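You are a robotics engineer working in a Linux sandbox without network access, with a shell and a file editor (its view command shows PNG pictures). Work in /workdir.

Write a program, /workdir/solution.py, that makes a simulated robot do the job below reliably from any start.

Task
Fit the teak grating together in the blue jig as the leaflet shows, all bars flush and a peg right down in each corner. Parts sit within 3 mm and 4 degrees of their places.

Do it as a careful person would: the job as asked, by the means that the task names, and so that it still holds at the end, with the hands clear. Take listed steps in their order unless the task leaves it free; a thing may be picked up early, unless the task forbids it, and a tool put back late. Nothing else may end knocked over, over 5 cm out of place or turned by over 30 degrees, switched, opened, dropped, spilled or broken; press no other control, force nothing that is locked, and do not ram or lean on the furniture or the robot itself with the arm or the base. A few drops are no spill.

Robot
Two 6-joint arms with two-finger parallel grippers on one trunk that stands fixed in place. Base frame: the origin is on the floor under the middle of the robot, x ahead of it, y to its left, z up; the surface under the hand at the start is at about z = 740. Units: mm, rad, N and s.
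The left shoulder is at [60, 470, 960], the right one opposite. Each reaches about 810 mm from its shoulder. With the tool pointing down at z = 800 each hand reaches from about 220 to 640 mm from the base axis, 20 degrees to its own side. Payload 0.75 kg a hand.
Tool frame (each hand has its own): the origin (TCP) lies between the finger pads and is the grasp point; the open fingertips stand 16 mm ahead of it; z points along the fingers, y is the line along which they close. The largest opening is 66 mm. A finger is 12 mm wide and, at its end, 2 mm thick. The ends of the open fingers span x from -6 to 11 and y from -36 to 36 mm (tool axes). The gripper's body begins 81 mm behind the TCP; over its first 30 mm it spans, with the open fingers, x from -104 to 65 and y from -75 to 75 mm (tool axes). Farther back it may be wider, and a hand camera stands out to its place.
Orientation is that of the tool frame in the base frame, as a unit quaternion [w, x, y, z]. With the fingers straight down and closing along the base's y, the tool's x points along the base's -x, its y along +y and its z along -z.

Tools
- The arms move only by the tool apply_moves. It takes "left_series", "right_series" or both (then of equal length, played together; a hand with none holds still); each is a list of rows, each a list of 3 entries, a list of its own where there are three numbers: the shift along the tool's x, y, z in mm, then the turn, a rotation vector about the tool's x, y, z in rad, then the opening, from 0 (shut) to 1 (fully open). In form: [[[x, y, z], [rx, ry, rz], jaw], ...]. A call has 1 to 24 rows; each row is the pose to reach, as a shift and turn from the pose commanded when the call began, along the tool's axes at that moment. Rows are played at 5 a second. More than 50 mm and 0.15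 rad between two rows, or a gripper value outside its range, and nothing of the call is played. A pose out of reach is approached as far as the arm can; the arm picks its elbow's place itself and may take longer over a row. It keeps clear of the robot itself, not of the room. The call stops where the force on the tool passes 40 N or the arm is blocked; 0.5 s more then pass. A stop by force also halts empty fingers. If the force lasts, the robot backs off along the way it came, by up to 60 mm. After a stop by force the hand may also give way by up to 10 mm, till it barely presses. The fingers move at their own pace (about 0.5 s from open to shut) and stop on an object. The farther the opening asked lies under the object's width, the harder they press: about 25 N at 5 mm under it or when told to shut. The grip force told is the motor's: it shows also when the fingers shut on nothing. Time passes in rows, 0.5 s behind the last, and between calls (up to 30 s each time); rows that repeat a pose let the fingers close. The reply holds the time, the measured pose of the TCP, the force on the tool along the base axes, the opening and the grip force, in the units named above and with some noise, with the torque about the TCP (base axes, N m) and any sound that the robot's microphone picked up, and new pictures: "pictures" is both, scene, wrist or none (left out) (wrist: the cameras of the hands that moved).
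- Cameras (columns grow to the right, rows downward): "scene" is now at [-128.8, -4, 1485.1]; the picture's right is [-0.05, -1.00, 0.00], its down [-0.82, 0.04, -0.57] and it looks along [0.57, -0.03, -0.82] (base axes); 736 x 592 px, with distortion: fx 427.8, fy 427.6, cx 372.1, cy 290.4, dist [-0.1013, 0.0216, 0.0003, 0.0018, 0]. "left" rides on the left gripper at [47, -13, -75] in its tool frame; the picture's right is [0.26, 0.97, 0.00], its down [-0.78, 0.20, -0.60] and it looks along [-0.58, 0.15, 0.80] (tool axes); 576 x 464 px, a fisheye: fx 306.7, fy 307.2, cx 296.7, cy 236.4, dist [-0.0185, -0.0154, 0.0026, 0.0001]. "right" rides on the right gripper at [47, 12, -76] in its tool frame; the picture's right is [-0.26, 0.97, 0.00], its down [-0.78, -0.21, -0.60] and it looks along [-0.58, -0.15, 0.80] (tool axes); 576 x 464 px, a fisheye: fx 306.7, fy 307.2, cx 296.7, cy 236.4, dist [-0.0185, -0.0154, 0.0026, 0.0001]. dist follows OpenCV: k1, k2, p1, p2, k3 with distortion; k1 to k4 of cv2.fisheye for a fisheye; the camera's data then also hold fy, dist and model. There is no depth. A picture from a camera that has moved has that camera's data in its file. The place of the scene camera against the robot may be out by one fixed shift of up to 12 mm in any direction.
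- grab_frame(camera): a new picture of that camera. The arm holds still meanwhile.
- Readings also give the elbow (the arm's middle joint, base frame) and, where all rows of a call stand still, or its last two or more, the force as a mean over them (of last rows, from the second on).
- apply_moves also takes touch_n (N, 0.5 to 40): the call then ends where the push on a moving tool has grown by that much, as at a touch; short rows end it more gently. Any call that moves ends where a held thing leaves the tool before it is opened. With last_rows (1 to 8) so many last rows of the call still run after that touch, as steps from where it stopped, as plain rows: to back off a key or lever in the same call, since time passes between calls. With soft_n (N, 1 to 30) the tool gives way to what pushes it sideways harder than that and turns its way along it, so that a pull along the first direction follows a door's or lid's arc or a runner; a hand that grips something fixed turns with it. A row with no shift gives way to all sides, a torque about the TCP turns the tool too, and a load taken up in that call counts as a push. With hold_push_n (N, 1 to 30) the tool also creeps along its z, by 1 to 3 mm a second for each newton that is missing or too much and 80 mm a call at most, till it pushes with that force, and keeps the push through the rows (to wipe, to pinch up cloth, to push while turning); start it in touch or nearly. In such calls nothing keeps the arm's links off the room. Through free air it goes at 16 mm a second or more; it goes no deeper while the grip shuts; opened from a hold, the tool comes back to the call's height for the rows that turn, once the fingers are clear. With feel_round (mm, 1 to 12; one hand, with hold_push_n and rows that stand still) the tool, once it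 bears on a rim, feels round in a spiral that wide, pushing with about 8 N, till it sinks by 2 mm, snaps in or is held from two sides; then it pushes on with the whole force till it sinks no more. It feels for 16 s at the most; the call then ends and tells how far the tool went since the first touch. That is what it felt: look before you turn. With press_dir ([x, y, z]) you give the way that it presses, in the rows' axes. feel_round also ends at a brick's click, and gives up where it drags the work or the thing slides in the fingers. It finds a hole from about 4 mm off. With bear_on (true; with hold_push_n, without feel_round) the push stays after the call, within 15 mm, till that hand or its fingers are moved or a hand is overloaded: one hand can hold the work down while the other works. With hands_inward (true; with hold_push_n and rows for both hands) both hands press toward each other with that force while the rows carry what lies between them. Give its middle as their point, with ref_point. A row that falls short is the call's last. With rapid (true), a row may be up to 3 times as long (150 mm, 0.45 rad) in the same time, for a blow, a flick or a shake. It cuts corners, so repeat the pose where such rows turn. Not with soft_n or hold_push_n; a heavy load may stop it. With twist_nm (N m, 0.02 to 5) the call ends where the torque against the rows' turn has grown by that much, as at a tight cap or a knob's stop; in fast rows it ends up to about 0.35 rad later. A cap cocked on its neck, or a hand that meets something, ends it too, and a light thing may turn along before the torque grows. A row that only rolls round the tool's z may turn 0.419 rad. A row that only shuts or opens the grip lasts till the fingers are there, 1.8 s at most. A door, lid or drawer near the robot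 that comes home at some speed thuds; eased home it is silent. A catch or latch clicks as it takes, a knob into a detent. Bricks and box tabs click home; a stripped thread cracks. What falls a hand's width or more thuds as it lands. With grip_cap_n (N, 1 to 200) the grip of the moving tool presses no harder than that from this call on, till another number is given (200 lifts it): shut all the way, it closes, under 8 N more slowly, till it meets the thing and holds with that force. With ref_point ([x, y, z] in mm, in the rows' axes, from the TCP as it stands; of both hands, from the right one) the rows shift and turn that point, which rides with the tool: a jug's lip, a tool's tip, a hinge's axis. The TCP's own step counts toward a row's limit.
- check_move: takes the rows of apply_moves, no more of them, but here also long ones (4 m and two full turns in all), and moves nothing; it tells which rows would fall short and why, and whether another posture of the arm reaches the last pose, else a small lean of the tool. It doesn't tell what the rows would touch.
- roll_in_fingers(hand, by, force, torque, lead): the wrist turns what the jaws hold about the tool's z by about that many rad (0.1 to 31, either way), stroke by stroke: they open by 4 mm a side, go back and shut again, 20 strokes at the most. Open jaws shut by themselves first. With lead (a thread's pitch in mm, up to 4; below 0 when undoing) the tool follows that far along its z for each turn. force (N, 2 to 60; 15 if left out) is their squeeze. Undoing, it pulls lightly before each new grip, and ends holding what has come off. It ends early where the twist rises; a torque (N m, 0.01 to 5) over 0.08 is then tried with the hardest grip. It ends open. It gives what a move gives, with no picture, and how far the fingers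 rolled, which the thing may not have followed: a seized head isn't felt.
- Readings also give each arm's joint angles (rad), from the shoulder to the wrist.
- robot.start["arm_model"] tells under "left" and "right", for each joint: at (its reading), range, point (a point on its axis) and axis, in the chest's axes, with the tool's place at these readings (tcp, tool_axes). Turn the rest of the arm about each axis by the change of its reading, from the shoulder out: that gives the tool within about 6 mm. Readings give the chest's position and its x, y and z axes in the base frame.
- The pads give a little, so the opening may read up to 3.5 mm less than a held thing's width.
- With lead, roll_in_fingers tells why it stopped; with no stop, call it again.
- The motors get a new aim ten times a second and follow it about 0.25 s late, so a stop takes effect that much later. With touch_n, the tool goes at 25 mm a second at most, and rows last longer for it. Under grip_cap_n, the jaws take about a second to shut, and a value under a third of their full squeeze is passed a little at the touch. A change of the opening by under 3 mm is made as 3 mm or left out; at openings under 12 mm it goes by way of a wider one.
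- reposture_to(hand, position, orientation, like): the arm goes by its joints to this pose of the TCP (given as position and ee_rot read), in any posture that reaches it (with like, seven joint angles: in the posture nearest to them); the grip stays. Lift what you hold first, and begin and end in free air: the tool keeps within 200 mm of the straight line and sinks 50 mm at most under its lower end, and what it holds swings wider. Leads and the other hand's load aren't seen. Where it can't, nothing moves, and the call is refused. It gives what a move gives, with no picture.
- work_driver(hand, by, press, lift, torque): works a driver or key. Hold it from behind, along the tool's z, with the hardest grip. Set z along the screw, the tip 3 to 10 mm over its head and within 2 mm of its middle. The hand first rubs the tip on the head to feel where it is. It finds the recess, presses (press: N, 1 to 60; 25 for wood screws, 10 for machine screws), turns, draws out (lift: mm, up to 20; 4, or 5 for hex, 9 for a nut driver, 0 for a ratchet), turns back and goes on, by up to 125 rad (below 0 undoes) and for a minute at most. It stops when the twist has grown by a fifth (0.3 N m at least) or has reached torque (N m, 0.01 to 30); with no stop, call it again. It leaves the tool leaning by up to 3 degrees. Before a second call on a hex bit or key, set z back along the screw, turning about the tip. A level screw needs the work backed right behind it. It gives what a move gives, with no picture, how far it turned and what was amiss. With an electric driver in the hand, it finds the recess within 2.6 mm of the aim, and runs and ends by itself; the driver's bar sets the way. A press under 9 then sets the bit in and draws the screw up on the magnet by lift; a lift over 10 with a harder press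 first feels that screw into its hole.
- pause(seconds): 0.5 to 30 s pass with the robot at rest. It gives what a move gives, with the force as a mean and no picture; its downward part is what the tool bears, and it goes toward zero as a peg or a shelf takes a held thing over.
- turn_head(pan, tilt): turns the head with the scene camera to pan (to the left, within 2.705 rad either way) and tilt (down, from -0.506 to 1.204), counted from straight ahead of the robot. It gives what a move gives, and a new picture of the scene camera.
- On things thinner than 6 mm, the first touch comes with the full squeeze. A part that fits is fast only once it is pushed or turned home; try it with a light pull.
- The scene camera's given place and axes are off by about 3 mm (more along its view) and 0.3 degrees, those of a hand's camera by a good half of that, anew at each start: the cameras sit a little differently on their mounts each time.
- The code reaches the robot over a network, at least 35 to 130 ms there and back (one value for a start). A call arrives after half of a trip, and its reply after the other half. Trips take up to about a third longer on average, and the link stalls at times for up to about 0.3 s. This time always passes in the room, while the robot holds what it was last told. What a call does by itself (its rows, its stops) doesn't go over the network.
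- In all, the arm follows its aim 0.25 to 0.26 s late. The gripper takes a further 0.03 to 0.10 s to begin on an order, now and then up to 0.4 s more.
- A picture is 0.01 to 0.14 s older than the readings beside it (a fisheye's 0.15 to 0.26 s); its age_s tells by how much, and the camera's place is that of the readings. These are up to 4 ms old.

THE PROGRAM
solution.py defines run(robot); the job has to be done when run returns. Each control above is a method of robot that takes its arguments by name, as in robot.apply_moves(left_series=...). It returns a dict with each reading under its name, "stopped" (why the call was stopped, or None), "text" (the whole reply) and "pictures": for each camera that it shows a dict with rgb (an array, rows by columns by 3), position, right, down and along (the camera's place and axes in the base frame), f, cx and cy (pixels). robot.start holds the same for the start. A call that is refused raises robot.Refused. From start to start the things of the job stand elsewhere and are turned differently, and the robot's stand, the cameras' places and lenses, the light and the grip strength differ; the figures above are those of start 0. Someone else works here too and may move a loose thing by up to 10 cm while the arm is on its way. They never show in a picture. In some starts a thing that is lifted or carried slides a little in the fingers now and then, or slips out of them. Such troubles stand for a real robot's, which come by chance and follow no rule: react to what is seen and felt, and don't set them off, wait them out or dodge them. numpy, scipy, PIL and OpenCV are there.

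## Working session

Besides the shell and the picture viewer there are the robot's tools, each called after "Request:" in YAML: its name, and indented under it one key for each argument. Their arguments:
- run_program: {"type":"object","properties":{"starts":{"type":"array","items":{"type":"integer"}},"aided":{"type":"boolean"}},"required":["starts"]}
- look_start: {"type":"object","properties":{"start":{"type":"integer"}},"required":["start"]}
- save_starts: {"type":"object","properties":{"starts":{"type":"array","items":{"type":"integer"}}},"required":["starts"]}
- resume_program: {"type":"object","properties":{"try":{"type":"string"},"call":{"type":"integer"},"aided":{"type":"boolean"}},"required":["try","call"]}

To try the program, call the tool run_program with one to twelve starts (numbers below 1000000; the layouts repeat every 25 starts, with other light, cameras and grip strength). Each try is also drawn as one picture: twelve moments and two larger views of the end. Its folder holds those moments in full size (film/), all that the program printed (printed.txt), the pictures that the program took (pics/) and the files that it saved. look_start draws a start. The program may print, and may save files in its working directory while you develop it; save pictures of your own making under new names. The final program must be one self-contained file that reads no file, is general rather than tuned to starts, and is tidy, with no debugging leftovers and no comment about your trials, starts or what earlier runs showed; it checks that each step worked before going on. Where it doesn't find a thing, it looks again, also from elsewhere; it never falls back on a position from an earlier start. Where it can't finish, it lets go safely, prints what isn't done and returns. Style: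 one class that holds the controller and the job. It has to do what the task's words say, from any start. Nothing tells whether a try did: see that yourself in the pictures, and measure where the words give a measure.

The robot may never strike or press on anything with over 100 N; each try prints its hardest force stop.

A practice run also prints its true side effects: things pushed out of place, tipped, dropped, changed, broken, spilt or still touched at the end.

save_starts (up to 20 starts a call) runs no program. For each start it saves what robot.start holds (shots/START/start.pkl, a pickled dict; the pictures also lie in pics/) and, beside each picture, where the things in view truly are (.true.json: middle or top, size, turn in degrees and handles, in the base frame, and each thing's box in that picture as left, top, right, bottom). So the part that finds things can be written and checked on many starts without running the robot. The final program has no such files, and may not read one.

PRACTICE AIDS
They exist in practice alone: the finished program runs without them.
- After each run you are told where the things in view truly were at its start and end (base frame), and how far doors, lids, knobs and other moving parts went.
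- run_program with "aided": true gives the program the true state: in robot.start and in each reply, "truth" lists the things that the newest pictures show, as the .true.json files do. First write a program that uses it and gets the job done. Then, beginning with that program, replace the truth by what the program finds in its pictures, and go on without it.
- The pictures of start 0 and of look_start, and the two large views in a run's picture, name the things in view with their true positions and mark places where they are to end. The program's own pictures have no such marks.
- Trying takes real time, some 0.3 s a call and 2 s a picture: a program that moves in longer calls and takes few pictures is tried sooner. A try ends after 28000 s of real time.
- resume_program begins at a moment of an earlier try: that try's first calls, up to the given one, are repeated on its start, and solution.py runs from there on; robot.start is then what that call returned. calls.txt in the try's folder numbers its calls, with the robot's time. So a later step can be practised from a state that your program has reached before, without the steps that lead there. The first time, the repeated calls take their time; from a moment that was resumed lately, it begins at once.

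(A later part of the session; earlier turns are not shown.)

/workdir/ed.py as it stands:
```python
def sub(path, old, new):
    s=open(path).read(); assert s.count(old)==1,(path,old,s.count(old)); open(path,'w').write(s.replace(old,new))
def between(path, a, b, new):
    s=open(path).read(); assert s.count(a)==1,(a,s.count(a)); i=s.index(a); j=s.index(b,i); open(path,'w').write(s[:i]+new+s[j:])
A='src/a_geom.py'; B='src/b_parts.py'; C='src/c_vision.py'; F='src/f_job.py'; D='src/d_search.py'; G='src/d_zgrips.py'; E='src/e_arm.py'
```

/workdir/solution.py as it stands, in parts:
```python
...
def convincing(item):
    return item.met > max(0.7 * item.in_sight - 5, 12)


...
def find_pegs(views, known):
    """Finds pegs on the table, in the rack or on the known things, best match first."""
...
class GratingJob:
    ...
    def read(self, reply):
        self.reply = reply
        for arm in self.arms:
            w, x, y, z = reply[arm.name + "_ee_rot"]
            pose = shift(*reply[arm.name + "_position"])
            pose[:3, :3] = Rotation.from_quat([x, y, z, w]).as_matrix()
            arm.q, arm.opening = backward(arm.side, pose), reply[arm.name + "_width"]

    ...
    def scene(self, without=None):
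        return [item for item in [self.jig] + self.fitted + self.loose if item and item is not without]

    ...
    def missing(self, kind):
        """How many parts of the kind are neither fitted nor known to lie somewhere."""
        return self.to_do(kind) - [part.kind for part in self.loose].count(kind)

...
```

```bash
cd /workdir && sed -n 1010,1400p solution.py
```

```text
                      for row, twist in enumerate(twists)]
            self.read(self.robot.apply_moves(**{arm.name + "_series": series},
                                             pictures="wrist" if picture and not rows else "none"))
            arm.command = batch[-1]
            astray = difference(forward(arm.side, arm.q + resting_lag(arm.q)), forward(arm.side, arm.command))
            stopped = self.reply["stopped"] or np.linalg.norm(astray * np.repeat([1, 300], 3)) > 45
            if stopped:
                self.reset_command(arm)
            if arm.held:
                arm.held.pose = self.tool(arm) @ arm.grip
                if arm.opening < arm.hold.width - 5:
                    arm.held = None
                    raise RuntimeError("it slipped out of the fingers")
            if stopped:
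                return False
        return True

    def follow(self, arm, path, learn=True, **how):
        """Takes the joints' readings along the path, leading each joint by its friction."""
        commands, here = [], arm.q
        for q in path:
            moving, rising = abs(q - here) > 0.001, (q > here).astype(int)
            lag = np.where(moving, (friction_lag(q) + arm.lag)[rising, range(6)], resting_lag(q))
            if not commands and abs(here + lag - arm.command).max() > 0.015:
                commands.append(here + lag)
            commands.append(np.where(moving, q, here) + lag)
            here = np.where(moving, q, here)
        done = self.play(arm, commands, **how)
        short = np.clip(here - arm.q, -0.008, 0.008)
        arm.lag[rising[moving], moving] += 0.4 * learn * short[moving]
        return done

    def obstacles(self, without=None):
        return ROBOT_BODY + self.leaflet + boxes_of(self.scene(without))

    def ways(self, arm, goal):
        """Joint paths to the goal: arches that keep a load level, then some turned joint by joint."""
        start = self.tool(arm)
        for arch in ARCHES:
            yield [self.joints_for(arm, pose) for pose in route(arm.side, start, goal, *arch)]
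        for rise in (60, 120, 200):
            yield [self.joints_for(arm, pose) for pose in (shift(z=rise) @ start, shift(z=rise) @ goal, goal)]

    def travel(self, arm, goal, **how):
        """Moves through free air by the first way that keeps clear, with any load over the table."""
        arm.correction = np.eye(4)
        points, boxes = np.r_[finger_points(arm.opening), HAND_BODY], self.obstacles(arm.held)
        if arm.held:
            points = np.r_[points, carry(arm.grip, cage(-arm.held.model.half, arm.held.model.half, 15))]
        best, least = None, np.inf
        for way in self.ways(arm, goal):
            corners = np.r_[[arm.q], np.clip(way, JOINT_LOW, JOINT_HIGH)]
            path = np.concatenate([[arm.q]] + [np.linspace(a, b, int((abs(b - a) / JOINT_STEP).max()) + 2)[1:]
                                               for a, b in zip(corners, corners[1:])])
            tools = np.array([self.tool(arm, q) for q in path])
            rooms = np.array([gaps(carry(tool, points), boxes).min() for tool in tools])
            wanted = np.min([rooms[end] - 2 + np.linalg.norm((tools - tools[end])[:, :2, 3], axis=1) / 4
                             for end in (0, -1)], axis=0)
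            fault = max((np.minimum(wanted, CLEARANCE) - rooms).max(), 0)
            fault += 100 * max(abs(corners[1:] - way).max() - 0.02, 0) + 60 * max(0.3 - path[:, 4].min(), 0)
            fault += 3 * max(abs(np.diff(corners, axis=0)).max() - 0.5, 0)
            if arm.held:
                middles = (tools @ arm.grip)[:, :2, 3]
                fault += abs(middles - np.clip(middles, *self.area)).max() / 4
            if fault < least and rooms.min() > min(rooms[0], rooms[-1], 8) - 2:
                best, least = path[1:], fault
            if least == 0:
                break
        if best is None:
            raise RuntimeError("there is no free way for the arm")
        arm.lag[:] = 0
        if not self.follow(arm, best, **how):
            raise RuntimeError("the arm was stopped on its way")

    def park(self, arm):
        pose = shift(300, 480 * arm.side, 1020) @ hand_down(0)
        if np.linalg.norm(self.tool(arm)[:3, 3] - pose[:3, 3]) > 50:
            self.travel(arm, pose)

    # ------------------------------------------------------------------------ seeing

    def scene(self, without=None):
        return [item for item in [self.jig] + self.fitted + self.loose if item and item is not without]

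    def hand_view(self, arm):
        """A picture from the arm at rest, posed by the arm's readings."""
        if arm.name not in self.reply.get("pictures", {}):
            self.play(arm, [], picture=True)
        view = make_view(self.reply["pictures"][arm.name])
        view.pose = self.tool(arm) @ arm.mount
        return view

    @staticmethod
    def camera_model(arm, q):
        return lambda errors: true_forward(arm.side, q, errors) @ arm.mount

    def camera_freedom(self, arm, view):
        """How far the camera may lie from where the calibration has it."""
        slope = jacobian(self.camera_model(arm, arm.q), arm.errors)
        return freedom(view, slope @ arm.covariance @ slope.T + np.diag(POSE_SPREAD ** 2),
                       shift(*view.pose[:3, 3]))

    def calibrate(self, arm):
        """Fits the arm's errors to all its sightings of the jig."""
        for _ in range(3):
            normal = np.diag(CALIBRATION_SPREAD ** -2)
            pull = -normal @ arm.errors
            for q, pose, weight in arm.sightings:
                camera = self.camera_model(arm, q)
                slope = jacobian(camera, arm.errors)
                normal = normal + slope.T @ weight @ slope
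                pull = pull + slope.T @ weight @ difference(pose, camera(arm.errors))
            arm.covariance = np.linalg.inv(normal)
            arm.errors = arm.errors + arm.covariance @ pull

    def sight_jig(self, arm):
        """Finds the camera's pose from the jig and adds that to the calibration."""
        view = self.hand_view(arm)
        guess = view.pose
        for tilt in ((0, 0), (0.08, 0), (-0.08, 0), (0, 0.08), (0, -0.08)):
            view.pose = guess @ from_twist([0, 0, 0, *tilt, 0])
            reaches = (10, 6, 4, 3) if len(arm.sightings) > 2 else (30, 24, 16, 12, 8, 5, 3, 3)
            information = fit([view], self.scene(), [self.jig], [self.camera_freedom(arm, view)], reaches)
            if self.jig.met > 80 and agreement(self.jig) > 0.6:
                spread = np.linalg.inv(information + 1e-6 * np.eye(6)) + np.diag(POSE_SPREAD ** 2)
                arm.sightings.append((arm.q, view.pose, np.linalg.inv(spread)))
                self.calibrate(arm)
                return view
        return None

    def viewpoint(self, arm, target, yaw, pitch, height):
        """A tool pose in reach whose camera looks at the target; yaw counts from the arm's line."""
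        outward = unit((target - shoulder(arm.side)) * [1, 1, 0])
        pose = hand_down(heading(outward) + yaw, pitch)
        camera = pose @ arm.mount
        pose[:3, 3] = target - camera[:3, 3] + (height + camera[2, 3]) * camera[:3, 2] / camera[2, 2]
        points, boxes = np.r_[finger_points(FULL_OPENING), HAND_BODY], self.obstacles()
        for back in sorted(range(-200, 400, 10), key=abs):
            option = shift(*-back * outward) @ pose
            q = self.joints_for(arm, option)
            if slack(q) > 0.1 and abs(q[0]) < 2 and gaps(carry(option, points), boxes).min() > 15:
                return option
        return None


    def overview(self):
        """The scene camera's picture with both arms out of the way."""
        for arm in self.arms:
            self.park(arm)
        return make_view(self.robot.grab_frame(camera="scene")["pictures"]["scene"])

    def survey(self):
        """Finds the jig and the bars from above, calibrates both arms and finds the pegs."""
        for arm in self.arms:
            arm.mount, _ = fit_mount(self.robot.start["pictures"][arm.name], arm.mount, arm.opening)
            self.reset_command(arm)
        for head in HEAD_POSES:
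            if head:
                self.robot.turn_head(pan=head[0], tilt=head[1])
            view = self.overview()
            self.jig = find_jig(view)
            if self.jig:
                break
        else:
            raise RuntimeError("the jig is nowhere to be seen")
        self.leaflet = [find_leaflet(view, self.jig)]
        self.loose = find_bars([view], self.missing_bars(), [self.jig])
        views = []
        for arm in self.arms:
            for ahead, aside, yaw, pitch, height in SURVEY:
                target = self.jig.pose[:3, 3] + [ahead, aside * arm.side, 0]
                pose = self.viewpoint(arm, target, yaw * arm.side, pitch, height)
                if pose is not None:
                    self.travel(arm, pose, picture=True)
                    views.append(self.sight_jig(arm))
            self.park(arm)
            if len(arm.sightings) < 3:
                raise RuntimeError(f"the {arm.name} hand's camera does not make out the jig")
        self.loose += find_pegs([view for view in views if view], self.scene())[:4]
        corners = np.concatenate([carry(item.pose, item.model.edges[:, 0]) for item in self.scene()])
        self.area = corners[:, :2].min(0), corners[:, :2].max(0)

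    def measure_load(self, arm, view, reaches, sliding):
        """Finds how the part lies between the jaws, whose faces it must be flat against.

        Its slide shows only against a ground of another colour; else that is left as it was.
        """
        part, tool, results = arm.held, self.tool(arm), []
        frame = tool @ TIP @ turn(1, np.arctan2(-tool[2, 0], -tool[2, 2]))
        slides = SLIDES if sliding else (0,)
        for slide, pivot in [*product(slides, [0]), *product(slides[:1] + slides[3:5], PIVOTS)]:
            part.pose = frame @ shift(x=slide) @ turn(1, pivot) @ inverse(frame) @ tool @ arm.grip
            spread = GRIP_SPREAD * (0.25 if arm.measured and not results and not sliding else 1)
            spread[0] = spread[0] if sliding else 0.1
            fit([view], self.scene(), [part], [freedom(part, spread, frame)],
                COARSE if pivot else MEDIUM if slide else reaches)
            results.append((agreement(part) - 0.015 * bool(slide) - 0.08 * bool(pivot),
                            part.pose, part.met, part.in_sight))
            good = len(results) >= len(slides) and max(result[0] for result in results) > 0.7
            if good or part.in_sight < 12 and len(results) == 1:
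                break
        _, part.pose, part.met, part.in_sight = max(results, key=lambda result: result[0])
        moved = to_twist(inverse(TIP) @ inverse(tool) @ part.pose @ inverse(arm.nominal) @ TIP)
        arm.grip = TIP @ from_twist(np.clip(moved, -JAW_PLAY, JAW_PLAY)) @ inverse(TIP) @ arm.nominal
        arm.measured = agreement(part) > 0.7

    def look(self, arm, reaches=COARSE, sliding=False):
        """Updates the hand's pose, its load and the loose parts near it from one picture."""
        view = self.hand_view(arm)
        if arm.held:
            self.measure_load(arm, view, reaches, sliding)
        near = [item for item in self.scene() if item is not arm.held and
                np.linalg.norm(item.pose[:3, 3] - view.pose[:3, 3])
                < 200 + np.linalg.norm(item.model.slabs[0, 0])]
        loose = [item for item in near if any(item is part for part in self.loose)]
        calibrated, best = self.camera_model(arm, arm.q)(arm.errors), None
        poses = [item.pose for item in loose]
        for start, steps in ((view.pose, reaches), (calibrated, COARSE), (calibrated, MEDIUM), (view.pose, FINE)):
            view.pose = start
            for item, pose in zip(loose, poses):
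                item.pose = pose
            if arm.held:
                arm.held.pose = start @ inverse(arm.mount) @ arm.grip
            fit([view], self.scene(), near, [self.camera_freedom(arm, view)]
                + [resting(item, 6, 0.05) for item in loose], steps)
            share = sum(item.met for item in near) / (1 + sum(item.in_sight for item in near))
            if not best or share > best[0]:
                best = share, view.pose, [dict(vars(item)) for item in near]
            if share > 0.7:
                break
        share, view.pose, states = best
        for item, state in zip(near, states):
            vars(item).update(state)
        for item, pose in zip(loose, poses):
            if agreement(item) < 0.45:
                item.pose = pose
        if share > 0.4:
            arm.correction = view.pose @ inverse(calibrated)
        view.pose = self.tool(arm) @ arm.mount
        if arm.held:
            arm.held.pose = self.tool(arm) @ arm.grip
        return view

    def look_round(self, arm, point, angles):
        """Pictures of a spot from several sides."""
        self.park(self.other(arm))
        arm.jaw, views = FULL_OPENING, []
        for angle in angles:
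            pose = self.viewpoint(arm, np.r_[point[:2], TABLE], *angle)
            if pose is not None:
                self.travel(arm, pose, picture=True)
                views.append(self.look(arm))
        return views

    def forget_unseen(self, views, parts):
        """Forgets those of the parts that the views do not show where they were."""
        for part in parts:
            seen = refine(views, self.scene(part), resting(thing(part.kind, part.pose), 6, 0.04), (5, 3, 3))
            if seen.met < 0.4 * seen.in_sight - 6:
                self.forget(part)

    def review(self):
        """Checks the loose bars from above; tells where bars lie that are not known to be there."""
        above = [self.overview()]
        self.forget_unseen(above, [part for part in self.loose if part.kind != "peg" and part.pose[2, 3] < TABLE + 16])
        return [bar.pose[:2, 3] for bar in find_bars(above, self.missing_bars(), self.scene())]

    def make_out(self, spot, kind, likely):
        """The missing parts that close views of the spot show; one of the kind may be at a likely pose."""
        views = self.look_round(self.arms[int(spot[1] < 0)], spot, CLOSE_VIEWS)
        if not views:
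            return []
        self.forget_unseen(views, [part for part in self.loose if np.linalg.norm(part.pose[:2, 3] - spot) < 150])
        found = find_bars(views, self.missing_bars(), self.scene())
        if kind == "peg":
            found += [peg for peg in find_pegs(views, self.scene()) if convincing(peg) and peg.met > 24][:self.missing(kind)]
        guess = max((self.measure(thing(kind, pose), views) for pose in likely), key=agreement)
        rivals = [part for part in found if part.kind == kind or overlaps(guess, [part])]
        if (self.missing(kind) and convincing(guess) and not overlaps(guess, self.loose)
                and agreement(guess) > max(map(agreement, rivals), default=0)):
            return [guess] + [part for part in found if not any(part is rival for rival in rivals)]
        return found

    def search(self, kind, place):
        """Looks for missing parts: from above, then closely, ever farther from where the kind was lost."""
        last_seen = self.last_seen.get(kind, shift(-170) @ self.jig.pose)
        likely, strays, found = [last_seen] + [shift(z=z) @ place for z in (0, 6, 12)], self.review(), []
        raster = product(*(np.linspace(low, high, int((high - low) / 170) + 2) for low, high in zip(*self.area)))
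        raster = sorted([last_seen[:2, 3], *raster], key=lambda spot: np.linalg.norm(spot - last_seen[:2, 3]))
        for count, spot in enumerate(strays + raster, 1):
            seen = self.make_out(spot, kind, likely)
            self.loose += seen
            found += [part for part in seen if part.kind == kind]
            if found and (count >= len(strays) or not self.missing_bars()):
                break
        self.last_seen.pop(kind, None)
        return found

    def measure(self, part, views):
        """Fits a part that rests about where it is thought to."""
        free = freedom(part, [2, 2, 4, 0.03, 0.03, 0.02], shift(*part.pose[:3, 3]))
        return refine(views, self.scene(part), free, MEDIUM)

    def forget(self, part):
        for parts in (self.loose, self.fitted):
            parts[:] = [other for other in parts if other is not part]

    def lose(self, part):
        """Marks the part as one that has to be looked for."""
        self.last_seen[part.kind] = part.pose
        self.forget(part)

    def to_do(self, kind):
        return [step for step, _ in self.open_steps()].count(kind)

    def missing(self, kind):
        """How many parts of the kind are neither fitted nor known to lie somewhere."""
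        return self.to_do(kind) - [part.kind for part in self.loose].count(kind)

    def missing_bars(self):
        return [kind for kind in BARS for _ in range(self.missing(kind))]

    # ------------------------------------------------------------------------ planning

    def strain(self, arm, pose, boxes, openings, leeway=0):
        """A cost for putting the tool there, and the opening that leaves the fingers most room.

        The cost is infinite if the pose is out of reach or the hand would collide.
        """
        q = true_backward(arm.side, pose, arm.errors)
        if pose[2, 2] > -0.5 or slack(q) < 0:
            return np.inf, None
        reach = min(slack(q), slack(true_backward(arm.side, shift(z=40) @ pose, arm.errors)))
        fingers, opening = max((gaps(carry(pose, finger_points(opening)), boxes).min() + leeway, opening)
                               for opening in openings)
        if reach < 0 or fingers < 0.6 or (body := gaps(carry(pose, HAND_BODY), boxes).min() + leeway) < 6:
            return np.inf, None
        shortfalls = 1 - np.array([reach / 0.12, reach / 0.03, q[4] / 0.55, fingers / 4, body / 15])
        return np.maximum(shortfalls, 0) @ [4, 0 if leeway else 8, 10, 2.5, 3] + 0.3 * abs(q[5]), opening

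    def approach(self, arm, hold, part, pose, leans=(0.0,), slant=0.72):
        """The easiest use of a grip on the part if it lay at that pose, or at one like it.

        slant is the steepest that the line between the jaws may be, before any lean is added.
        """
        likes = [like for like in likenesses(part.kind)
                 if abs((pose @ like @ hold.pose)[2, 1]) < (0.2 if part.kind == "peg" else slant)
                 and (pose @ like @ hold.pose)[2, 2] < -0.5]
        boxes = likes and self.obstacles(part) + boxes_of([thing(part.kind, pose)])
        best = Record(cost=np.inf)
        for lean, like in product(leans, likes):
            if 16 * abs(lean) >= best.cost or abs(lean) * hold.width > 10.5:
                break
            tool = like @ leaning(hold, lean)
            cost, opening = self.strain(arm, pose @ tool, boxes, hold.openings, hold.leeway)
            if cost + 16 * abs(lean) < best.cost:
                best = Record(cost=cost + 16 * abs(lean), like=like, tool=tool, opening=opening)
        return best

    def clearings(self, part):
        """Level frames on the bare table: the roomiest for each arm, range and heading."""
        boxes, (low, high), planes = self.obstacles(part), self.area, []
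        spine = np.linspace(-1, 1, 15)[:, None] * [part.model.half.max(), 0, 0]
        for arm, distance, yaw in product(self.arms, (370, 470, 570), np.arange(4) * np.pi / 4):
            options = [shift(*shoulder(arm.side)[:2], TABLE) @ turn(2, -arm.side * bearing) @ shift(distance)
                       @ turn(2, yaw) for bearing in np.arange(-0.2, 1.3, 0.03)]
            points = np.array([carry(option, spine) for option in options])
            room = gaps(points.reshape(-1, 3) + [0, 0, 5], boxes, TABLE - 70).reshape(len(options), -1).min(1)
            room *= ((points[..., :2] > low) & (points[..., :2] < high)).all((1, 2))
            if room.max() > 30:
                planes.append(options[room.argmax()])
        return planes

    def resting_places(self, part):
        """Free places to set the part down for another grip or the other hand.

        Each is the pose in which it is let go and the pose in which it then lies.
        """
        kind, planes, rolled = part.kind, self.clearings(part), roll_of(part)
        if kind == "peg":
            spots = [self.jig.pose @ shift(x, 168, PLATE + PEG_LENGTH / 2) for x in (0, 50, -50)]
            spots += [plane @ shift(z=PEG_RADIUS) @ turn(1, np.pi / 2) for plane in planes]
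            spots += [plane @ shift(z=PEG_LENGTH / 2) for plane in planes[::4]]
        else:
            planes += [plane for length, plane in self.vacated if length == part.model.half[0]]
            tops = ([shift(0, y, PLATE + 8) for y in (50, 0)] if kind.startswith("long") else
                    [shift(x, 81, PLATE + BAR_HEIGHT) for x in (0, 40, -40)])
            spots = [lying(kind, plane, roll) for roll in {0, rolled}
                     for plane in [self.jig.pose @ top for top in tops] + planes]
        places = [(spot, spot) for spot in spots]
        for roll, plane, yaw in product(range(rolled), planes, (0, np.pi)):
```

```bash
cd /workdir && sed -n 1400,1769p solution.py
```

```text
        for roll, plane, yaw in product(range(rolled), planes, (0, np.pi)):
            plane = plane @ turn(2, yaw)
            places.append((tipping(kind, plane, roll), lying(kind, plane, roll)))
        others = boxes_of(item for item in self.loose if item is not part)
        skin = cage(-part.model.half, part.model.half, 10)
        return [place for place in places if gaps(carry(place[1], skin), others, -np.inf).min() > 8]

    @staticmethod
    def present_hold(arm):
        """The grip as it has turned out; the part may be let go a little above where it is to rest."""
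        return Record(**{**vars(arm.hold), "pose": inverse(arm.grip), "leeway": 3})

    def plan(self, part, place, arm=None):
        """The first leg of the cheapest way to the part's place, maybe by resting places.

        With an arm given, that leg uses the grip in which this arm now holds the part.
        """
        def taking_cost(option):
            return option[1].cost + self.approach(*option, part, part.pose, option[1].leans).cost

        def costs(pose, slant=0.72):
            return np.array([self.approach(*option, part, pose, slant=slant).cost for option in holds])
        holds = list(product(self.arms, grips_for(part.kind, range(roll_of(part) + 1))))
        if arm:
            holds.append((arm, self.present_hold(arm)))
            taking = np.r_[np.full(len(holds) - 1, np.inf), 0]
        else:
            if part.kind != "peg" and not np.isfinite(min(map(taking_cost, holds))):
                holds += sorted(product(self.arms, odd_grips(part.kind)), key=taking_cost)[:12]
            taking = np.array([taking_cost(option) for option in holds])
        effort = np.array([hold.cost for _, hold in holds])
        places = [(shift(z=FREE_FALL * (part.kind == "peg")) @ place, place)]
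        giving, onward = [costs(places[0][0])], [0.0]
        if 8 < (taking + giving[0]).min() and np.isfinite(taking.min()):
            places += self.resting_places(part)
            retaking = [costs(rest) for _, rest in places]
            sideways = np.array([abs(hold.pose[0, 1]) < 0.5 for _, hold in holds])
            giving += [again if release is rest else np.where(sideways, 0, np.inf)
                       + np.maximum(costs(release, 0.85), costs(sweep(release, rest) @ release, 0.85))
                       for (release, rest), again in zip(places[1:], retaking[1:])]
            legs = np.array([(effort + again + giving).min(1) + 4 for again in retaking])
            onward = np.r_[0, legs[1:, 0]]
            for _ in range(MOST_LEGS - 3):
                onward = np.minimum(onward, (legs + onward).min(1))
        total = taking + np.array(giving) + np.array(onward)[:, None]
        goal, option = np.unravel_index(total.argmin(), total.shape)
        return Record(cost=total.min(), part=part, arm=holds[option][0], hold=holds[option][1],
                      release=places[goal][0], rest=places[goal][1], final=goal == 0)

    def plan_drag(self, part):
        """Arm, tool pose and step that best slide a bar to a nearer and roomier spot.

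        The pads are pressed on it; a hand pitched too far for that hooks over its far edge.
        """
        boxes, half, options = self.obstacles(part), part.model.half, []
        skin = carry(part.pose, cage(-half, half, 10))
        skin[:, 2] = np.maximum(skin[:, 2], skin[:, 2].min() + 4)
        top = part.pose[:3, 3] + [0, 0, abs(part.pose[2, :3]) @ np.where(half < 20, half, 0)]
        for bearing, length in product(np.arange(12) * np.pi / 6, (30, 60)):
            way = turn(2, heading(part.pose[:, 0]) + bearing)[:3, 0]
            rooms = [gaps(skin + way * distance, boxes, -np.inf) for distance in np.linspace(0, length, 9)]
            squeeze = min(rooms[0].min(), 2) - min(np.min(rooms), 2)
            for arm, pitch in product(self.arms, (0.2, 0.6, 0.8, 0.95)):
                outward, hook = (top - shoulder(arm.side))[:2], pitch > 0.7
                if hook and (abs(np.sin(bearing)) < 0.9 or way[:2] @ unit(outward) > -0.8):
                    continue
                point = top - way * (half[1] + 7 if hook else half[1] / 2)
                pose = shift(*point) @ hand_down(heading(outward), pitch) @ inverse(TIP_CORNER)
                cost = sum(self.strain(arm, shift(*way * distance) @ pose, boxes, [0])[0] for distance in (0, length))
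                cost += max(np.linalg.norm(outward + way[:2] * length) - 560, 0) / 4
                cost += 2 * pitch + squeeze - np.minimum(rooms[-1], 25).mean()
                cost += 20 * sum(np.linalg.norm(tried.pose[:3, 3] - pose[:3, 3]) < 25
                                 and unit(tried.step) @ way > 0.8 for tried in self.drags)
                options.append(Record(cost=cost, arm=arm, pose=pose, step=way * length))
        return min(options, key=lambda option: option.cost, default=Record(cost=np.inf))

    # ------------------------------------------------------------------------ handling

    def set_jaw(self, arm, opening, **how):
        arm.jaw = opening
        self.play(arm, [arm.command], **how)

    def glide(self, arm, goal, **how):
        """Moves along a straight line."""
        start = self.tool(arm)
        twist = to_twist(inverse(start) @ goal)
        steps = int(np.linalg.norm(twist[:3]) / 14) + 1
        return self.follow(arm, [self.joints_for(arm, start @ from_twist(twist * (k + 1) / steps))
                                 for k in range(steps)], **how)

    def miss(self, arm, goal, points):
        """How far the points (tool frame) would miss sideways if the shoulder now lowered them."""
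        wanted, q = carry(goal, points), arm.q.copy()
        lever = np.linalg.norm((wanted.mean(0) - shoulder(arm.side))[:2])
        for _ in range(3):
            error = carry(self.tool(arm, q), points) - wanted
            q[1] += error[:, 2].mean() / lever
        return np.linalg.norm(error * [1, 1, 0.3], axis=1).max()

    def aim(self, arm, goal, points, height, tolerance, tries):
        """Sets the arm so that the shoulder alone will lower the tool by height to the goal."""
        target = self.joints_for(arm, goal)
        lever = np.linalg.norm((goal[:3, 3] - shoulder(arm.side))[:2])
        target[1] -= height / lever
        for _ in range(tries):
            above = (carry(self.tool(arm), points) - carry(goal, points))[:, 2].mean()
            if 1 < above < height + 4 and self.miss(arm, goal, points) < tolerance:
                return
            level = abs(arm.q[1] - target[1]) * lever < 0.55 * height
            self.follow(arm, [np.where([0, level, 0, 0, 0, 0], arm.q, target)], picture=True)

    def lower(self, arm, depth):
        """Lowers the tool by the shoulder alone."""
        lever = np.linalg.norm((self.tool(arm)[:3, 3] - shoulder(arm.side))[:2])
        command = arm.q + resting_lag(arm.q)
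        command[1] = arm.q[1] + friction_lag(arm.q)[1, 1] + arm.lag[1, 1] + depth / lever
        self.play(arm, np.linspace(arm.command, command, 3)[1:])

    def push(self, arm, depth, **how):
        """Presses down; the soft arm turns a command slanted toward its shoulder into an upright force."""
        tool = self.tool(arm)
        inward = unit((shoulder(arm.side) - tool[:3, 3]) * [1, 1, 0])
        self.glide(arm, shift(*depth * (0.4 * inward - [0, 0, 1])) @ tool, learn=False, **how)

    def take(self, plan):
        """Picks the part up and measures how it sits in the hand."""
        arm, part, hold = plan.arm, plan.part, plan.hold
        way, tips = self.approach(arm, hold, part, part.pose, hold.leans), TIP[None, :3, 3]
        arm.jaw = FULL_OPENING
        self.travel(arm, shift(z=50) @ part.pose @ way.tool, picture=True)
        self.look(arm)
        self.check_seen(part)
        arm.jaw = way.opening
        self.glide(arm, shift(z=20) @ part.pose @ way.tool, picture=True)
        self.look(arm, FINE)
        self.check_seen(part)
        goal = part.pose @ way.tool
        self.aim(arm, shift(z=9) @ goal, tips, 7, 1.5, 4)
        self.glide(arm, shift(z=1) @ goal)
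        for _ in range(3):
            error = difference(self.tool(arm) @ TIP, goal @ TIP)
            if np.linalg.norm(error[:2]) < 2 and error[2] < 1.2:
                break
            self.follow(arm, [np.where([0, error[2] < 1.2, 0, 0, 0, 0], arm.q, self.joints_for(arm, goal))])
        self.set_jaw(arm, 0)
        if not -3.5 < arm.opening - hold.width < 7:
            raise RuntimeError("the fingers did not shut on it")
        part.pose = part.pose @ way.like
        found = to_twist(inverse(TIP) @ inverse(self.tool(arm)) @ part.pose @ hold.pose @ TIP)
        arm.held, arm.hold, arm.origin, arm.nominal = part, hold, part.pose, inverse(hold.pose)
        arm.measured = False
        arm.grip = TIP @ from_twist(found * [1, 0, 1, 0, 1, 0]) @ inverse(TIP) @ arm.nominal
        self.glide(arm, shift(z=40) @ self.tool(arm), picture=True)
        self.look(arm, sliding=arm.origin[2, 3] < TABLE + 20)

    def drag(self, plan, part):
        """Slides a bar along under the shut fingers."""
        arm, tips = plan.arm, TIP_CORNER[None, :3, 3]
        self.drags.append(plan)
        self.park(self.other(arm))
        arm.jaw, start = FULL_OPENING, part.pose[:3, 3]
        self.travel(arm, shift(z=35) @ plan.pose, picture=True)
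        self.look(arm)
        self.check_seen(part)
        arm.jaw, pose = 0, shift(*part.pose[:3, 3] - start) @ plan.pose
        self.glide(arm, shift(z=12) @ pose)
        self.aim(arm, pose, tips, 7, 1.5, 4)
        self.lower(arm, (self.tool(arm) - pose)[2, 3] + DRAG_PRESS)
        self.follow(arm, [self.joints_for(arm, shift(*share * plan.step - [0, 0, DRAG_PRESS]) @ pose)
                          for share in np.linspace(0, 1, 13)[1:]], learn=False)
        part.pose = shift(*plan.step) @ part.pose
        self.withdraw(arm)
        self.reset_command(arm)

    def check_seen(self, part):
        if part.in_sight > 15 and agreement(part) < 0.45:
            raise RuntimeError("it is not where it was")

    def seat(self, arm, place, depth, offset):
        """One attempt to lower the held part by depth into its place; how high it then stands."""
        part = arm.held

        def goal():
            return shift(*offset, depth) @ place @ inverse(arm.grip)

        def points():
            return carry(arm.grip, ends(part.kind))

        def heights():
            return (carry(self.tool(arm), points()) - carry(place, ends(part.kind)))[:, 2]
        self.aim(arm, shift(z=7) @ goal(), points(), 5, 2.0, 2)
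        for _ in range(3):
            self.look(arm, MEDIUM)
            self.aim(arm, goal(), points(), 4.5, 1.0, 4)
            if self.miss(arm, goal(), points()) < 1.2:
                break
        self.lower(arm, heights().mean() - depth + 3)
        if depth and heights().max() > depth - 3:
            self.push(arm, 5 if part.kind == "peg" else 8, picture=True)
        if depth and heights().mean() < depth - 2:
            sideways = (self.tool(arm) @ arm.grip - place)[:2, 3] / 2
            self.glide(arm, shift(*sideways, 0 if part.kind == "peg" else -5) @ place @ inverse(arm.grip),
                       learn=False, picture=True)
        arm.measured = False
        self.look(arm, MEDIUM)
        self.reset_command(arm)
        return heights().max()

    def put(self, arm, release, rest, depth=0):
        """Steers the held part to where it is let go; its place guides it for the last depth."""
        part = arm.held
        for series in SEAT_OFFSETS if depth else SEAT_OFFSETS[:1]:
            way = self.approach(arm, self.present_hold(arm), part, release, slant=0.85)
            if not np.isfinite(way.cost):
                raise RuntimeError("it sits badly in the hand")
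            if self.land(arm, release @ way.like, depth, series):
                break
        else:
            raise RuntimeError("it would not go down")
        arm.held, part.pose, tool = None, rest, self.tool(arm)
        if abs(tool[2, 1]) > 0.5:  # it is on its edge: the jaws open while the upper finger draws it over
            arm.jaw = min(arm.hold.openings)
            self.follow(arm, [self.joints_for(arm, sweep(release, rest, share) @ tool)
                              for share in (0.25, 0.5, 0.75, 1)], learn=False, shut_rows=3)
        else:
            self.set_jaw(arm, way.opening)
        self.withdraw(arm)

    def land(self, arm, place, depth, offsets):
        """Carries the held part to its place and tries to seat it with one offset after another."""
        outward, above = unit((place[:3, 3] - shoulder(arm.side))[:2]), shift(z=depth + HOVER) @ place
        over_teak = arm.held.kind != "peg" and place[2, 3] > TABLE + 20
        self.travel(arm, shift(*80 * over_teak * self.jig.pose[:3, 1]) @ above @ inverse(arm.grip), picture=True)
        self.look(arm, sliding=True)
        if over_teak:
            self.travel(arm, above @ inverse(arm.grip), picture=True)
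            self.look(arm)
        for out, aside in offsets:
            height = self.seat(arm, place, depth, out * outward + aside * outward[::-1] * [-1, 1])
            if height < (depth - 4 if depth else 8):
                return True
            self.glide(arm, above @ inverse(arm.grip), picture=True)
        return False

    def withdraw(self, arm):
        self.glide(arm, shift(z=20) @ self.tool(arm))
        arm.jaw = FULL_OPENING
        self.glide(arm, shift(z=25) @ self.tool(arm), picture=True)

    def let_go(self, arm):
        """Sets down what the hand still holds, if need be on whatever is below, and lifts the hand clear."""
        part = arm.held
        if part:
            try:
                spot = min([arm.origin] + [rest for release, rest in self.resting_places(part) if release is rest],
                           key=lambda rest: self.approach(arm, self.present_hold(arm), part, rest).cost)
                self.put(arm, spot, spot)
            except RuntimeError:
                if arm.held:
                    skin = carry(part.pose, cage(-part.model.half, part.model.half, 5))
                    room = (skin[:, 2] - surface(self.scene(part), skin[:, :2])).min()
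                    arm.held = None
                    self.glide(arm, shift(z=-room) @ self.tool(arm))
            self.lose(part)
        if arm.jaw < FULL_OPENING:
            self.set_jaw(arm, min(max(arm.opening + 8, arm.jaw), FULL_OPENING))
            self.withdraw(arm)

    # ------------------------------------------------------------------------ the steps

    def bring(self, plan, place):
        """Carries out one leg of a plan."""
        arm, part = plan.arm, plan.part
        self.park(self.other(arm))
        self.take(plan)
        if part.kind != "peg" and arm.origin[2, 3] < TABLE + 16:
            plane = shift(*arm.origin[:2, 3], TABLE) @ turn(2, heading(arm.origin[:2, 0]))
            self.vacated.append((part.model.half[0], plane))
        plan = self.plan(part, place, arm)
        if not np.isfinite(plan.cost):
            raise RuntimeError("it sits badly in the hand")
        guided = ENGAGEMENT[part.kind] - FREE_FALL * (part.kind == "peg")
        self.put(arm, plan.release, plan.rest, guided * plan.final)
        views = self.look_round(arm, plan.rest[:3, 3], CLOSE_VIEWS[:2])
        part.pose = plan.rest
        self.measure(part, views)
        if not convincing(part):
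            raise RuntimeError("it does not lie as it was put")

    def inspect(self):
        """Looks the fitted parts over from both sides; those that have left their places are lost."""
        views = [view for arm in self.arms
                 for view in self.look_round(arm, self.jig.pose[:2, 3] + [0, 50 * arm.side], CLOSE_VIEWS[2:3])]
        if views:
            fit(views, self.scene(), [self.jig] + self.fitted, [freedom(view, POSE_SPREAD) for view in views], FINE)
            for part in [part for part in self.fitted if part.met < 0.45 * part.in_sight - 15]:
                print(f"{part.kind}: it has left its place")
                self.lose(part)

    def install(self, kind, place):
        """Works toward a part of the kind in that place; False if there is no way to go on."""
        parts = [part for part in self.loose if part.kind == kind]
        if self.missing(kind) and (kind in self.last_seen or not parts):
            fitted, found = len(self.fitted), self.search(kind, place)
            parts = found or [part for part in self.loose if part.kind == kind]
            if not parts:
                print(f"{kind}: nowhere to be found")
                return False
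            if found and self.fitted and distance_from(found[0], place) > TOLERANCE:
                self.inspect()
                if len(self.fitted) < fitted:
                    return True
        self.part = min(parts, key=lambda part: distance_from(part, place))
        for _ in range(MOST_LEGS):
            if distance_from(self.part, place) <= TOLERANCE:
                self.forget(self.part)
                self.part.pose = place
                self.fitted.append(self.part)
                break
            plan = min((self.plan(part, place) for part in parts), key=lambda option: option.cost)
            self.part, parts = plan.part, [plan.part]
            if np.isfinite(plan.cost):
                self.bring(plan, place)
            elif kind != "peg" and np.isfinite((plan := self.plan_drag(self.part)).cost):
                self.drag(plan, self.part)
                raise RuntimeError("no grip could take it, so it was slid aside")
            else:
                print(f"{kind}: out of reach")
                return False
        return True

    def open_steps(self):
        return [(kind, place) for kind, place in self.steps if not any(part.pose is place for part in self.fitted)]

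    def assemble(self):
        """Takes the first open step, afresh after any trouble; each finished stage is inspected."""
        inspected = set()
        for _ in range(len(self.steps) + MOST_TROUBLES):
            self.part = None
            try:
                for arm in self.arms:
                    self.let_go(arm)
                finished = {part.kind for part in self.fitted if not self.to_do(part.kind)}
                if finished - inspected:
                    self.inspect()
                    inspected |= finished
                if not self.open_steps() or not self.install(*self.open_steps()[0]):
                    return
            except (RuntimeError, self.robot.Refused) as trouble:
                print(f"Part {len(self.fitted) + 1}: {trouble}")
                if self.part and not any(arm.held for arm in self.arms):
                    self.lose(self.part)

    def run(self):
        try:
            self.survey()
            self.steps = [(kind, self.jig.pose @ place) for kind, place in self.steps]
            self.assemble()
            for arm in self.arms:
                self.let_go(arm)
            for arm in self.arms:
                self.park(arm)
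        except (RuntimeError, self.robot.Refused) as trouble:
            print(f"Stopped: {trouble}")
        undone = [kind for kind, _ in self.open_steps()]
        print("Not fitted: " + ", ".join(undone) if undone else "The grating is together.")


def run(robot):
    GratingJob(robot).run()
```

```bash
cd /workdir && cat build.py && grep -n -B3 -A3 "def overview" src/*.py && awk 'length>112 {print FILENAME": "FNR": "length}' solution.py
```

```text
import sys,glob,re
core=''.join(open(f).read() for f in sorted(glob.glob('src/[a-z]_*.py')))
open('core.py','w').write(core)
if len(sys.argv)==1:
    core=re.sub(r' *self\.note\(.*\n','',core).replace('    def note(self, *args):\n        pass\n\n','')
open('solution.py','w').write(core+''.join('\n\n'+open(f).read() for f in sys.argv[1:]))
src/f_job.py-1-
src/f_job.py:2:    def overview(self):
src/f_job.py-3-        """The scene camera's picture with both arms out of the way."""
src/f_job.py-4-        for arm in self.arms:
src/f_job.py-5-            self.park(arm)
solution.py: 376: 115
solution.py: 579: 115
solution.py: 672: 113
solution.py: 686: 119
solution.py: 943: 115
solution.py: 1227: 114
solution.py: 1274: 119
solution.py: 1282: 113
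solution.py: 1285: 125
solution.py: 1297: 113
solution.py: 1468: 118
solution.py: 1632: 113
solution.py: 1654: 115
solution.py: 1694: 116
solution.py: 1732: 115
```

```bash
cd /workdir && python - <<'EOF'
from ed import *
s=open(F).read()
assert s.startswith('\n    def overview')
e=open(E).read()
print(repr(e[-120:]))
open(F,'w').write(s[1:])
sub(F,'''            found += [peg for peg in find_pegs(views, self.scene()) if convincing(peg) and peg.met > 24][:self.missing(kind)]
''','''            pegs = [peg for peg in find_pegs(views, self.scene()) if convincing(peg) and peg.met > 24]
            found += pegs[:self.missing(kind)]
''')
EOF
python build.py && python - <<'EOF'
import re
s=open('/workdir/solution.py').read()
print(re.findall(r'\n\n\n    def \w+',s))
i=s.index('def overview'); print(s[i-200:i+100])
EOF
python -m pyflakes solution.py 2>&1 | head
```

```text
'and abs(q[0]) < 2 and gaps(carry(option, points), boxes).min() > 15:\n                return option\n        return None\n\n'
[]

            q = self.joints_for(arm, option)
            if slack(q) > 0.1 and abs(q[0]) < 2 and gaps(carry(option, points), boxes).min() > 15:
                return option
        return None

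    def overview(self):
        """The scene camera's picture with both arms out of the way."""
        
python3.13: No module named pyflakes
```

Request:
run_program:
  starts: [12,13,14,15,16,17]

```text
start 12: the program ran to its end; ended at 1171 s after 479 calls; force stops 0; side effects: none; picture: runs/037_start12/film.png
truly, at the start (base frame, mm): long frame rail middle [547.0, 340.0, 750.0], turned -1.0 degrees; long bearer middle [500.0, 214.0, 750.0], turned 4.0 degrees; long bearer middle [619.0, 467.0, 750.0], turned -166.0 degrees; long frame rail middle [517.0, 283.0, 750.0], turned -3.0 degrees; short frame rail middle [436.0, -291.0, 750.0], turned -83.0 degrees; cross slat middle [369.0, -425.0, 750.0], turned 82.0 degrees; cross slat middle [490.0, -359.0, 750.0], turned 89.0 degrees; cross slat middle [545.0, -299.0, 750.0], turned -95.0 degrees; cross slat middle [709.0, -401.0, 750.0], turned -75.0 degrees; short frame rail middle [627.0, -363.0, 750.0], turned -101.0 degrees; oak peg middle [395.0, 150.0, 755.0], turned -114.0 degrees; oak peg middle [340.0, 82.0, 755.0], turned 73.0 degrees; oak peg middle [441.0, -58.0, 755.0], turned 145.0 degrees
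truly, at the end (base frame, mm): long frame rail middle [646.0, -10.0, 762.0], turned -90.0 degrees; long bearer middle [590.0, -10.0, 762.0], turned 90.0 degrees; long bearer middle [540.0, -10.0, 762.0], turned 90.0 degrees; long frame rail middle [484.0, -10.0, 762.0], turned -90.0 degrees; short frame rail middle [564.0, -141.0, 762.0], turned -180.0 degrees; cross slat middle [565.0, -35.0, 762.0], turned 0.0 degrees; cross slat middle [565.0, 15.0, 762.0], turned 0.0 degrees; cross slat middle [565.0, 65.0, 762.0], turned 0.0 degrees; cross slat middle [565.0, -85.0, 762.0], turned 0.0 degrees; short frame rail middle [565.0, 121.0, 762.0], turned 0.0 degrees; oak peg middle [645.0, -141.0, 767.0], turned 56.0 degrees; oak peg middle [484.0, 121.0, 767.0], turned -65.0 degrees; oak peg middle [645.0, 121.0, 767.0], turned 168.0 degrees
The grating is together.

start 13: the program ran to its end; ended at 1040 s after 406 calls; force stops 0; side effects: none; picture: runs/037_start13/film.png
truly, at the start (base frame, mm): long frame rail middle [460.0, 336.0, 750.0], turned 8.0 degrees; long bearer middle [405.0, 146.0, 750.0], turned 5.0 degrees; long bearer middle [408.0, 453.0, 750.0], turned -165.0 degrees; long frame rail middle [426.0, 241.0, 750.0], turned -4.0 degrees; short frame rail middle [356.0, -414.0, 750.0], turned -86.0 degrees; cross slat middle [296.0, -368.0, 750.0], turned 88.0 degrees; cross slat middle [414.0, -400.0, 750.0], turned -83.0 degrees; cross slat middle [465.0, -380.0, 750.0], turned -89.0 degrees; cross slat middle [682.0, -400.0, 750.0], turned -137.0 degrees; short frame rail middle [531.0, -371.0, 750.0], turned -82.0 degrees; oak peg middle [273.0, 99.0, 755.0], turned 172.0 degrees; oak peg middle [315.0, 93.0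, 755.0], turned -177.0 degrees; oak peg middle [285.0, -208.0, 755.0], turned -100.0 degrees; oak peg middle [341.0, -124.0, 755.0], turned 107.0 degrees
truly, at the end (base frame, mm): long frame rail middle [546.0, -60.0, 762.0], turned -90.0 degrees; long bearer middle [490.0, -60.0, 762.0], turned -90.0 degrees; long bearer middle [440.0, -60.0, 762.0], turned -90.0 degrees; long frame rail middle [384.0, -60.0, 762.0], turned -90.0 degrees; short frame rail middle [465.0, -191.0, 762.0], turned 0.0 degrees; cross slat middle [465.0, -135.0, 762.0], turned -180.0 degrees; cross slat middle [465.0, -85.0, 762.0], turned -180.0 degrees; cross slat middle [465.0, -35.0, 762.0], turned -180.0 degrees; cross slat middle [465.0, 15.0, 762.0], turned -180.0 degrees; short frame rail middle [464.0, 71.0, 762.0], turned 0.0 degrees; oak peg middle [383.0, 71.0, 767.0], turned -142.0 degrees; oak peg middle [384.0, -191.0, 767.0], turned -35.0 degrees; oak peg middle [545.0, -191.0, 767.0], turned 92.0 degrees
The grating is together.

start 14: the program ran to its end; ended at 1475 s after 547 calls; force stops 0; side effects: none; picture: runs/037_start14/film.png
truly, at the start (base frame, mm): long frame rail middle [574.0, 435.0, 750.0], turned 179.0 degrees; long bearer middle [591.0, 301.0, 750.0], turned -3.0 degrees; long bearer middle [636.0, 568.0, 750.0], turned -166.0 degrees; long frame rail middle [549.0, 377.0, 750.0], turned 0.0 degrees; short frame rail middle [427.0, -233.0, 750.0], turned -90.0 degrees; cross slat middle [377.0, -237.0, 750.0], turned -94.0 degrees; cross slat middle [484.0, -96.0, 750.0], turned -3.0 degrees; cross slat middle [491.0, -269.0, 750.0], turned -94.0 degrees; cross slat middle [677.0, -321.0, 750.0], turned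 -132.0 degrees; short frame rail middle [548.0, -255.0, 750.0], turned -88.0 degrees; oak peg middle [381.0, 216.0, 755.0], turned 19.0 degrees; oak peg middle [379.0, 111.0, 755.0], turned -91.0 degrees; oak peg middle [437.0, -53.0, 755.0], turned -25.0 degrees; oak peg middle [358.0, -61.0, 755.0], turned -84.0 degrees
truly, at the end (base frame, mm): long frame rail middle [484.0, 90.0, 762.0], turned 90.0 degrees; long bearer middle [540.0, 90.0, 762.0], turned -90.0 degrees; long bearer middle [590.0, 90.0, 762.0], turned 90.0 degrees; long frame rail middle [646.0, 90.0, 762.0], turned 90.0 degrees; short frame rail middle [564.0, -41.0, 762.0], turned 180.0 degrees; cross slat middle [564.0, 15.0, 762.0], turned 180.0 degrees; cross slat middle [565.0, 115.0, 762.0], turned 180.0 degrees; cross slat middle [565.0, 65.0, 762.0], turned 0.0 degrees; cross slat middle [565.0, 165.0, 762.0], turned 0.0 degrees; short frame rail middle [565.0, 221.0, 762.0], turned 0.0 degrees; oak peg middle [484.0, 222.0, 767.0], turned 65.0 degrees; oak peg middle [645.0, -41.0, 767.0], turned -78.0 degrees; oak peg middle [483.0, -40.0, 767.0], turned -23.0 degrees; oak peg middle [646.0, 221.0, 767.0], turned -50.0 degrees
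Part 3: it is not where it was
Part 9: it slipped out of the fingers
Part 9: it slipped out of the fingers
The grating is together.

start 15: the program ran to its end; ended at 1065 s after 418 calls; force stops 0; side effects: none; picture: runs/037_start15/film.png
truly, at the start (base frame, mm): long frame rail middle [541.0, 383.0, 750.0], turned 0.0 degrees; long bearer middle [479.0, 275.0, 750.0], turned 0.0 degrees; long bearer middle [534.0, 517.0, 750.0], turned -26.0 degrees; long frame rail middle [548.0, 320.0, 750.0], turned 0.0 degrees; short frame rail middle [388.0, -298.0, 750.0], turned -81.0 degrees; cross slat middle [311.0, -211.0, 750.0], turned 82.0 degrees; cross slat middle [447.0, -319.0, 750.0], turned -90.0 degrees; cross slat middle [511.0, -282.0, 750.0], turned -85.0 degrees; cross slat middle [675.0, -77.0, 750.0], turned -100.0 degrees; short frame rail middle [583.0, -253.0, 750.0], turned 101.0 degrees; oak peg middle [309.0, 156.0, 755.0], turned 83.0 degrees; oak peg middle [309.0, 48.0, 755.0], turned -112.0 degrees; oak peg middle [297.0, 105.0, 755.0], turned 96.0 degrees; oak peg middle [378.0, -176.0, 755.0], turned 157.0 degrees
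truly, at the end (base frame, mm): long frame rail middle [434.0, 40.0, 762.0], turned -90.0 degrees; long bearer middle [490.0, 40.0, 762.0], turned -90.0 degrees; long bearer middle [540.0, 40.0, 762.0], turned -90.0 degrees; long frame rail middle [596.0, 40.0, 762.0], turned 90.0 degrees; short frame rail middle [514.0, 171.0, 762.0], turned 0.0 degrees; cross slat middle [515.0, 65.0, 762.0], turned -180.0 degrees; cross slat middle [515.0, 115.0, 762.0], turned 0.0 degrees; cross slat middle [515.0, 15.0, 762.0], turned -180.0 degrees; cross slat middle [515.0, -35.0, 762.0], turned 180.0 degrees; short frame rail middle [515.0, -91.0, 762.0], turned 0.0 degrees; oak peg middle [434.0, 171.0, 767.0], turned 121.0 degrees; oak peg middle [596.0, 171.0, 767.0], turned -82.0 degrees; oak peg middle [595.0, -91.0, 767.0], turned 65.0 degrees; oak peg middle [434.0, -92.0, 767.0], turned 170.0 degrees
The grating is together.

start 16: the program ran to its end; ended at 1249 s after 486 calls; force stops 0; side effects: none; picture: runs/037_start16/film.png
truly, at the start (base frame, mm): long frame rail middle [399.0, 442.0, 750.0], turned -5.0 degrees; long bearer middle [491.0, 293.0, 750.0], turned 7.0 degrees; long bearer middle [400.0, 544.0, 750.0], turned 12.0 degrees; long frame rail middle [454.0, 368.0, 750.0], turned 4.0 degrees; short frame rail middle [346.0, -211.0, 750.0], turned -85.0 degrees; cross slat middle [270.0, -247.0, 750.0], turned -85.0 degrees; cross slat middle [407.0, -207.0, 750.0], turned -83.0 degrees; cross slat middle [496.0, -255.0, 750.0], turned -76.0 degrees; cross slat middle [677.0, -164.0, 750.0], turned 172.0 degrees; short frame rail middle [672.0, -292.0, 750.0], turned -56.0 degrees; oak peg middle [279.0, 259.0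, 755.0], turned 71.0 degrees; oak peg middle [341.0, 122.0, 755.0], turned 20.0 degrees; oak peg middle [283.0, -44.0, 755.0], turned 128.0 degrees; oak peg middle [294.0, -86.0, 755.0], turned 118.0 degrees; grating leaflet middle [812.0, 127.0, 873.0], turned -103.0 degrees
truly, at the end (base frame, mm): long frame rail middle [384.0, 90.0, 762.0], turned -90.0 degrees; long bearer middle [490.0, 90.0, 762.0], turned -90.0 degrees; long bearer middle [440.0, 90.0, 762.0], turned -90.0 degrees; long frame rail middle [546.0, 90.0, 762.0], turned -90.0 degrees; short frame rail middle [464.0, 221.0, 762.0], turned 0.0 degrees; cross slat middle [465.0, 15.0, 762.0], turned 180.0 degrees; cross slat middle [465.0, 165.0, 762.0], turned 0.0 degrees; cross slat middle [465.0, 115.0, 762.0], turned 0.0 degrees; cross slat middle [465.0, 65.0, 762.0], turned 180.0 degrees; short frame rail middle [466.0, -41.0, 762.0], turned 0.0 degrees; oak peg middle [384.0, -41.0, 767.0], turned 123.0 degrees; oak peg middle [546.0, 220.0, 767.0], turned 35.0 degrees; oak peg middle [547.0, -41.0, 767.0], turned 64.0 degrees; oak peg middle [384.0, 222.0, 767.0], turned 161.0 degrees
Part 6: it does not lie as it was put
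The grating is together.

start 17: the program ran to its end; ended at 1494 s after 582 calls; force stops 0; side effects: none; picture: runs/037_start17/film.png
truly, at the start (base frame, mm): long frame rail middle [453.0, 433.0, 750.0], turned -178.0 degrees; long bearer middle [429.0, 276.0, 750.0], turned 180.0 degrees; long bearer middle [612.0, 603.0, 750.0], turned -25.0 degrees; long frame rail middle [571.0, 329.0, 750.0], turned 4.0 degrees; short frame rail middle [413.0, -249.0, 750.0], turned -88.0 degrees; cross slat middle [345.0, -240.0, 750.0], turned 103.0 degrees; cross slat middle [471.0, -214.0, 750.0], turned -85.0 degrees; cross slat middle [521.0, -207.0, 750.0], turned -87.0 degrees; cross slat middle [703.0, -148.0, 750.0], turned 78.0 degrees; short frame rail middle [601.0, -255.0, 750.0], turned -74.0 degrees; oak peg middle [321.0, 29.0, 755.0], turned 105.0 degrees; oak peg middle [303.0, -17.0, 755.0], turned 22.0 degrees; oak peg middle [375.0, 44.0, 755.0], turned -177.0 degrees; oak peg middle [371.0, -102.0, 755.0], turned 106.0 degrees
truly, at the end (base frame, mm): long frame rail middle [434.0, 90.0, 762.0], turned 90.0 degrees; long bearer middle [540.0, 90.0, 762.0], turned 90.0 degrees; long bearer middle [490.0, 90.0, 762.0], turned -90.0 degrees; long frame rail middle [596.0, 90.0, 762.0], turned -90.0 degrees; short frame rail middle [515.0, 221.0, 762.0], turned 0.0 degrees; cross slat middle [515.0, 65.0, 762.0], turned -180.0 degrees; cross slat middle [515.0, 115.0, 762.0], turned 0.0 degrees; cross slat middle [515.0, 165.0, 762.0], turned 0.0 degrees; cross slat middle [515.0, 15.0, 762.0], turned 0.0 degrees; short frame rail middle [514.0, -41.0, 762.0], turned -180.0 degrees; oak peg middle [434.0, 221.0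, 767.0], turned 139.0 degrees; oak peg middle [596.0, 221.0, 767.0], turned 67.0 degrees; oak peg middle [595.0, -41.0, 767.0], turned 142.0 degrees; oak peg middle [434.0, -41.0, 767.0], turned 104.0 degrees
Part 5: it slipped out of the fingers
Part 6: it sits badly in the hand
Part 9: it sits badly in the hand
The grating is together.
```

```bash
cd /workdir && for s in 12 13; do ls runs/037_start$s/pics/*.png | tail -4; ls runs/037_start$s/film | tail -4; done; cat mont.py
```

```text
runs/037_start12/pics/527_right.png
runs/037_start12/pics/529_right.png
runs/037_start12/pics/531_left.png
runs/037_start12/pics/533_right.png
08_728s.png
09_857s.png
10_1001s.png
11_1171s.png
runs/037_start13/pics/450_right.png
runs/037_start13/pics/452_right.png
runs/037_start13/pics/454_left.png
runs/037_start13/pics/456_right.png
08_577s.png
09_806s.png
10_894s.png
11_1040s.png
import sys,cv2,numpy as np
def mont(files,out,cols=2,scale=1.0,rot=False):
    ims=[]
    for f in files:
        im=cv2.imread(f) if isinstance(f,str) else f
        if rot: im=cv2.rotate(im,cv2.ROTATE_180)
        im=cv2.resize(im,None,fx=scale,fy=scale,interpolation=cv2.INTER_CUBIC)
        if isinstance(f,str): cv2.putText(im,f.split('/')[-1],(5,18),0,0.55,(0,255,255),1)
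        ims.append(im)
    h=max(i.shape[0] for i in ims); w=max(i.shape[1] for i in ims)
    ims=[cv2.copyMakeBorder(i,0,h-i.shape[0],0,w-i.shape[1],0) for i in ims]
    while len(ims)%cols: ims.append(np.zeros_like(ims[0]))
    cv2.imwrite(out,np.vstack([np.hstack(ims[i:i+cols]) for i in range(0,len(ims),cols)]))
if __name__=='__main__':
    mont(sys.argv[5:],sys.argv[1],int(sys.argv[2]),float(sys.argv[3]),int(sys.argv[4]))
```

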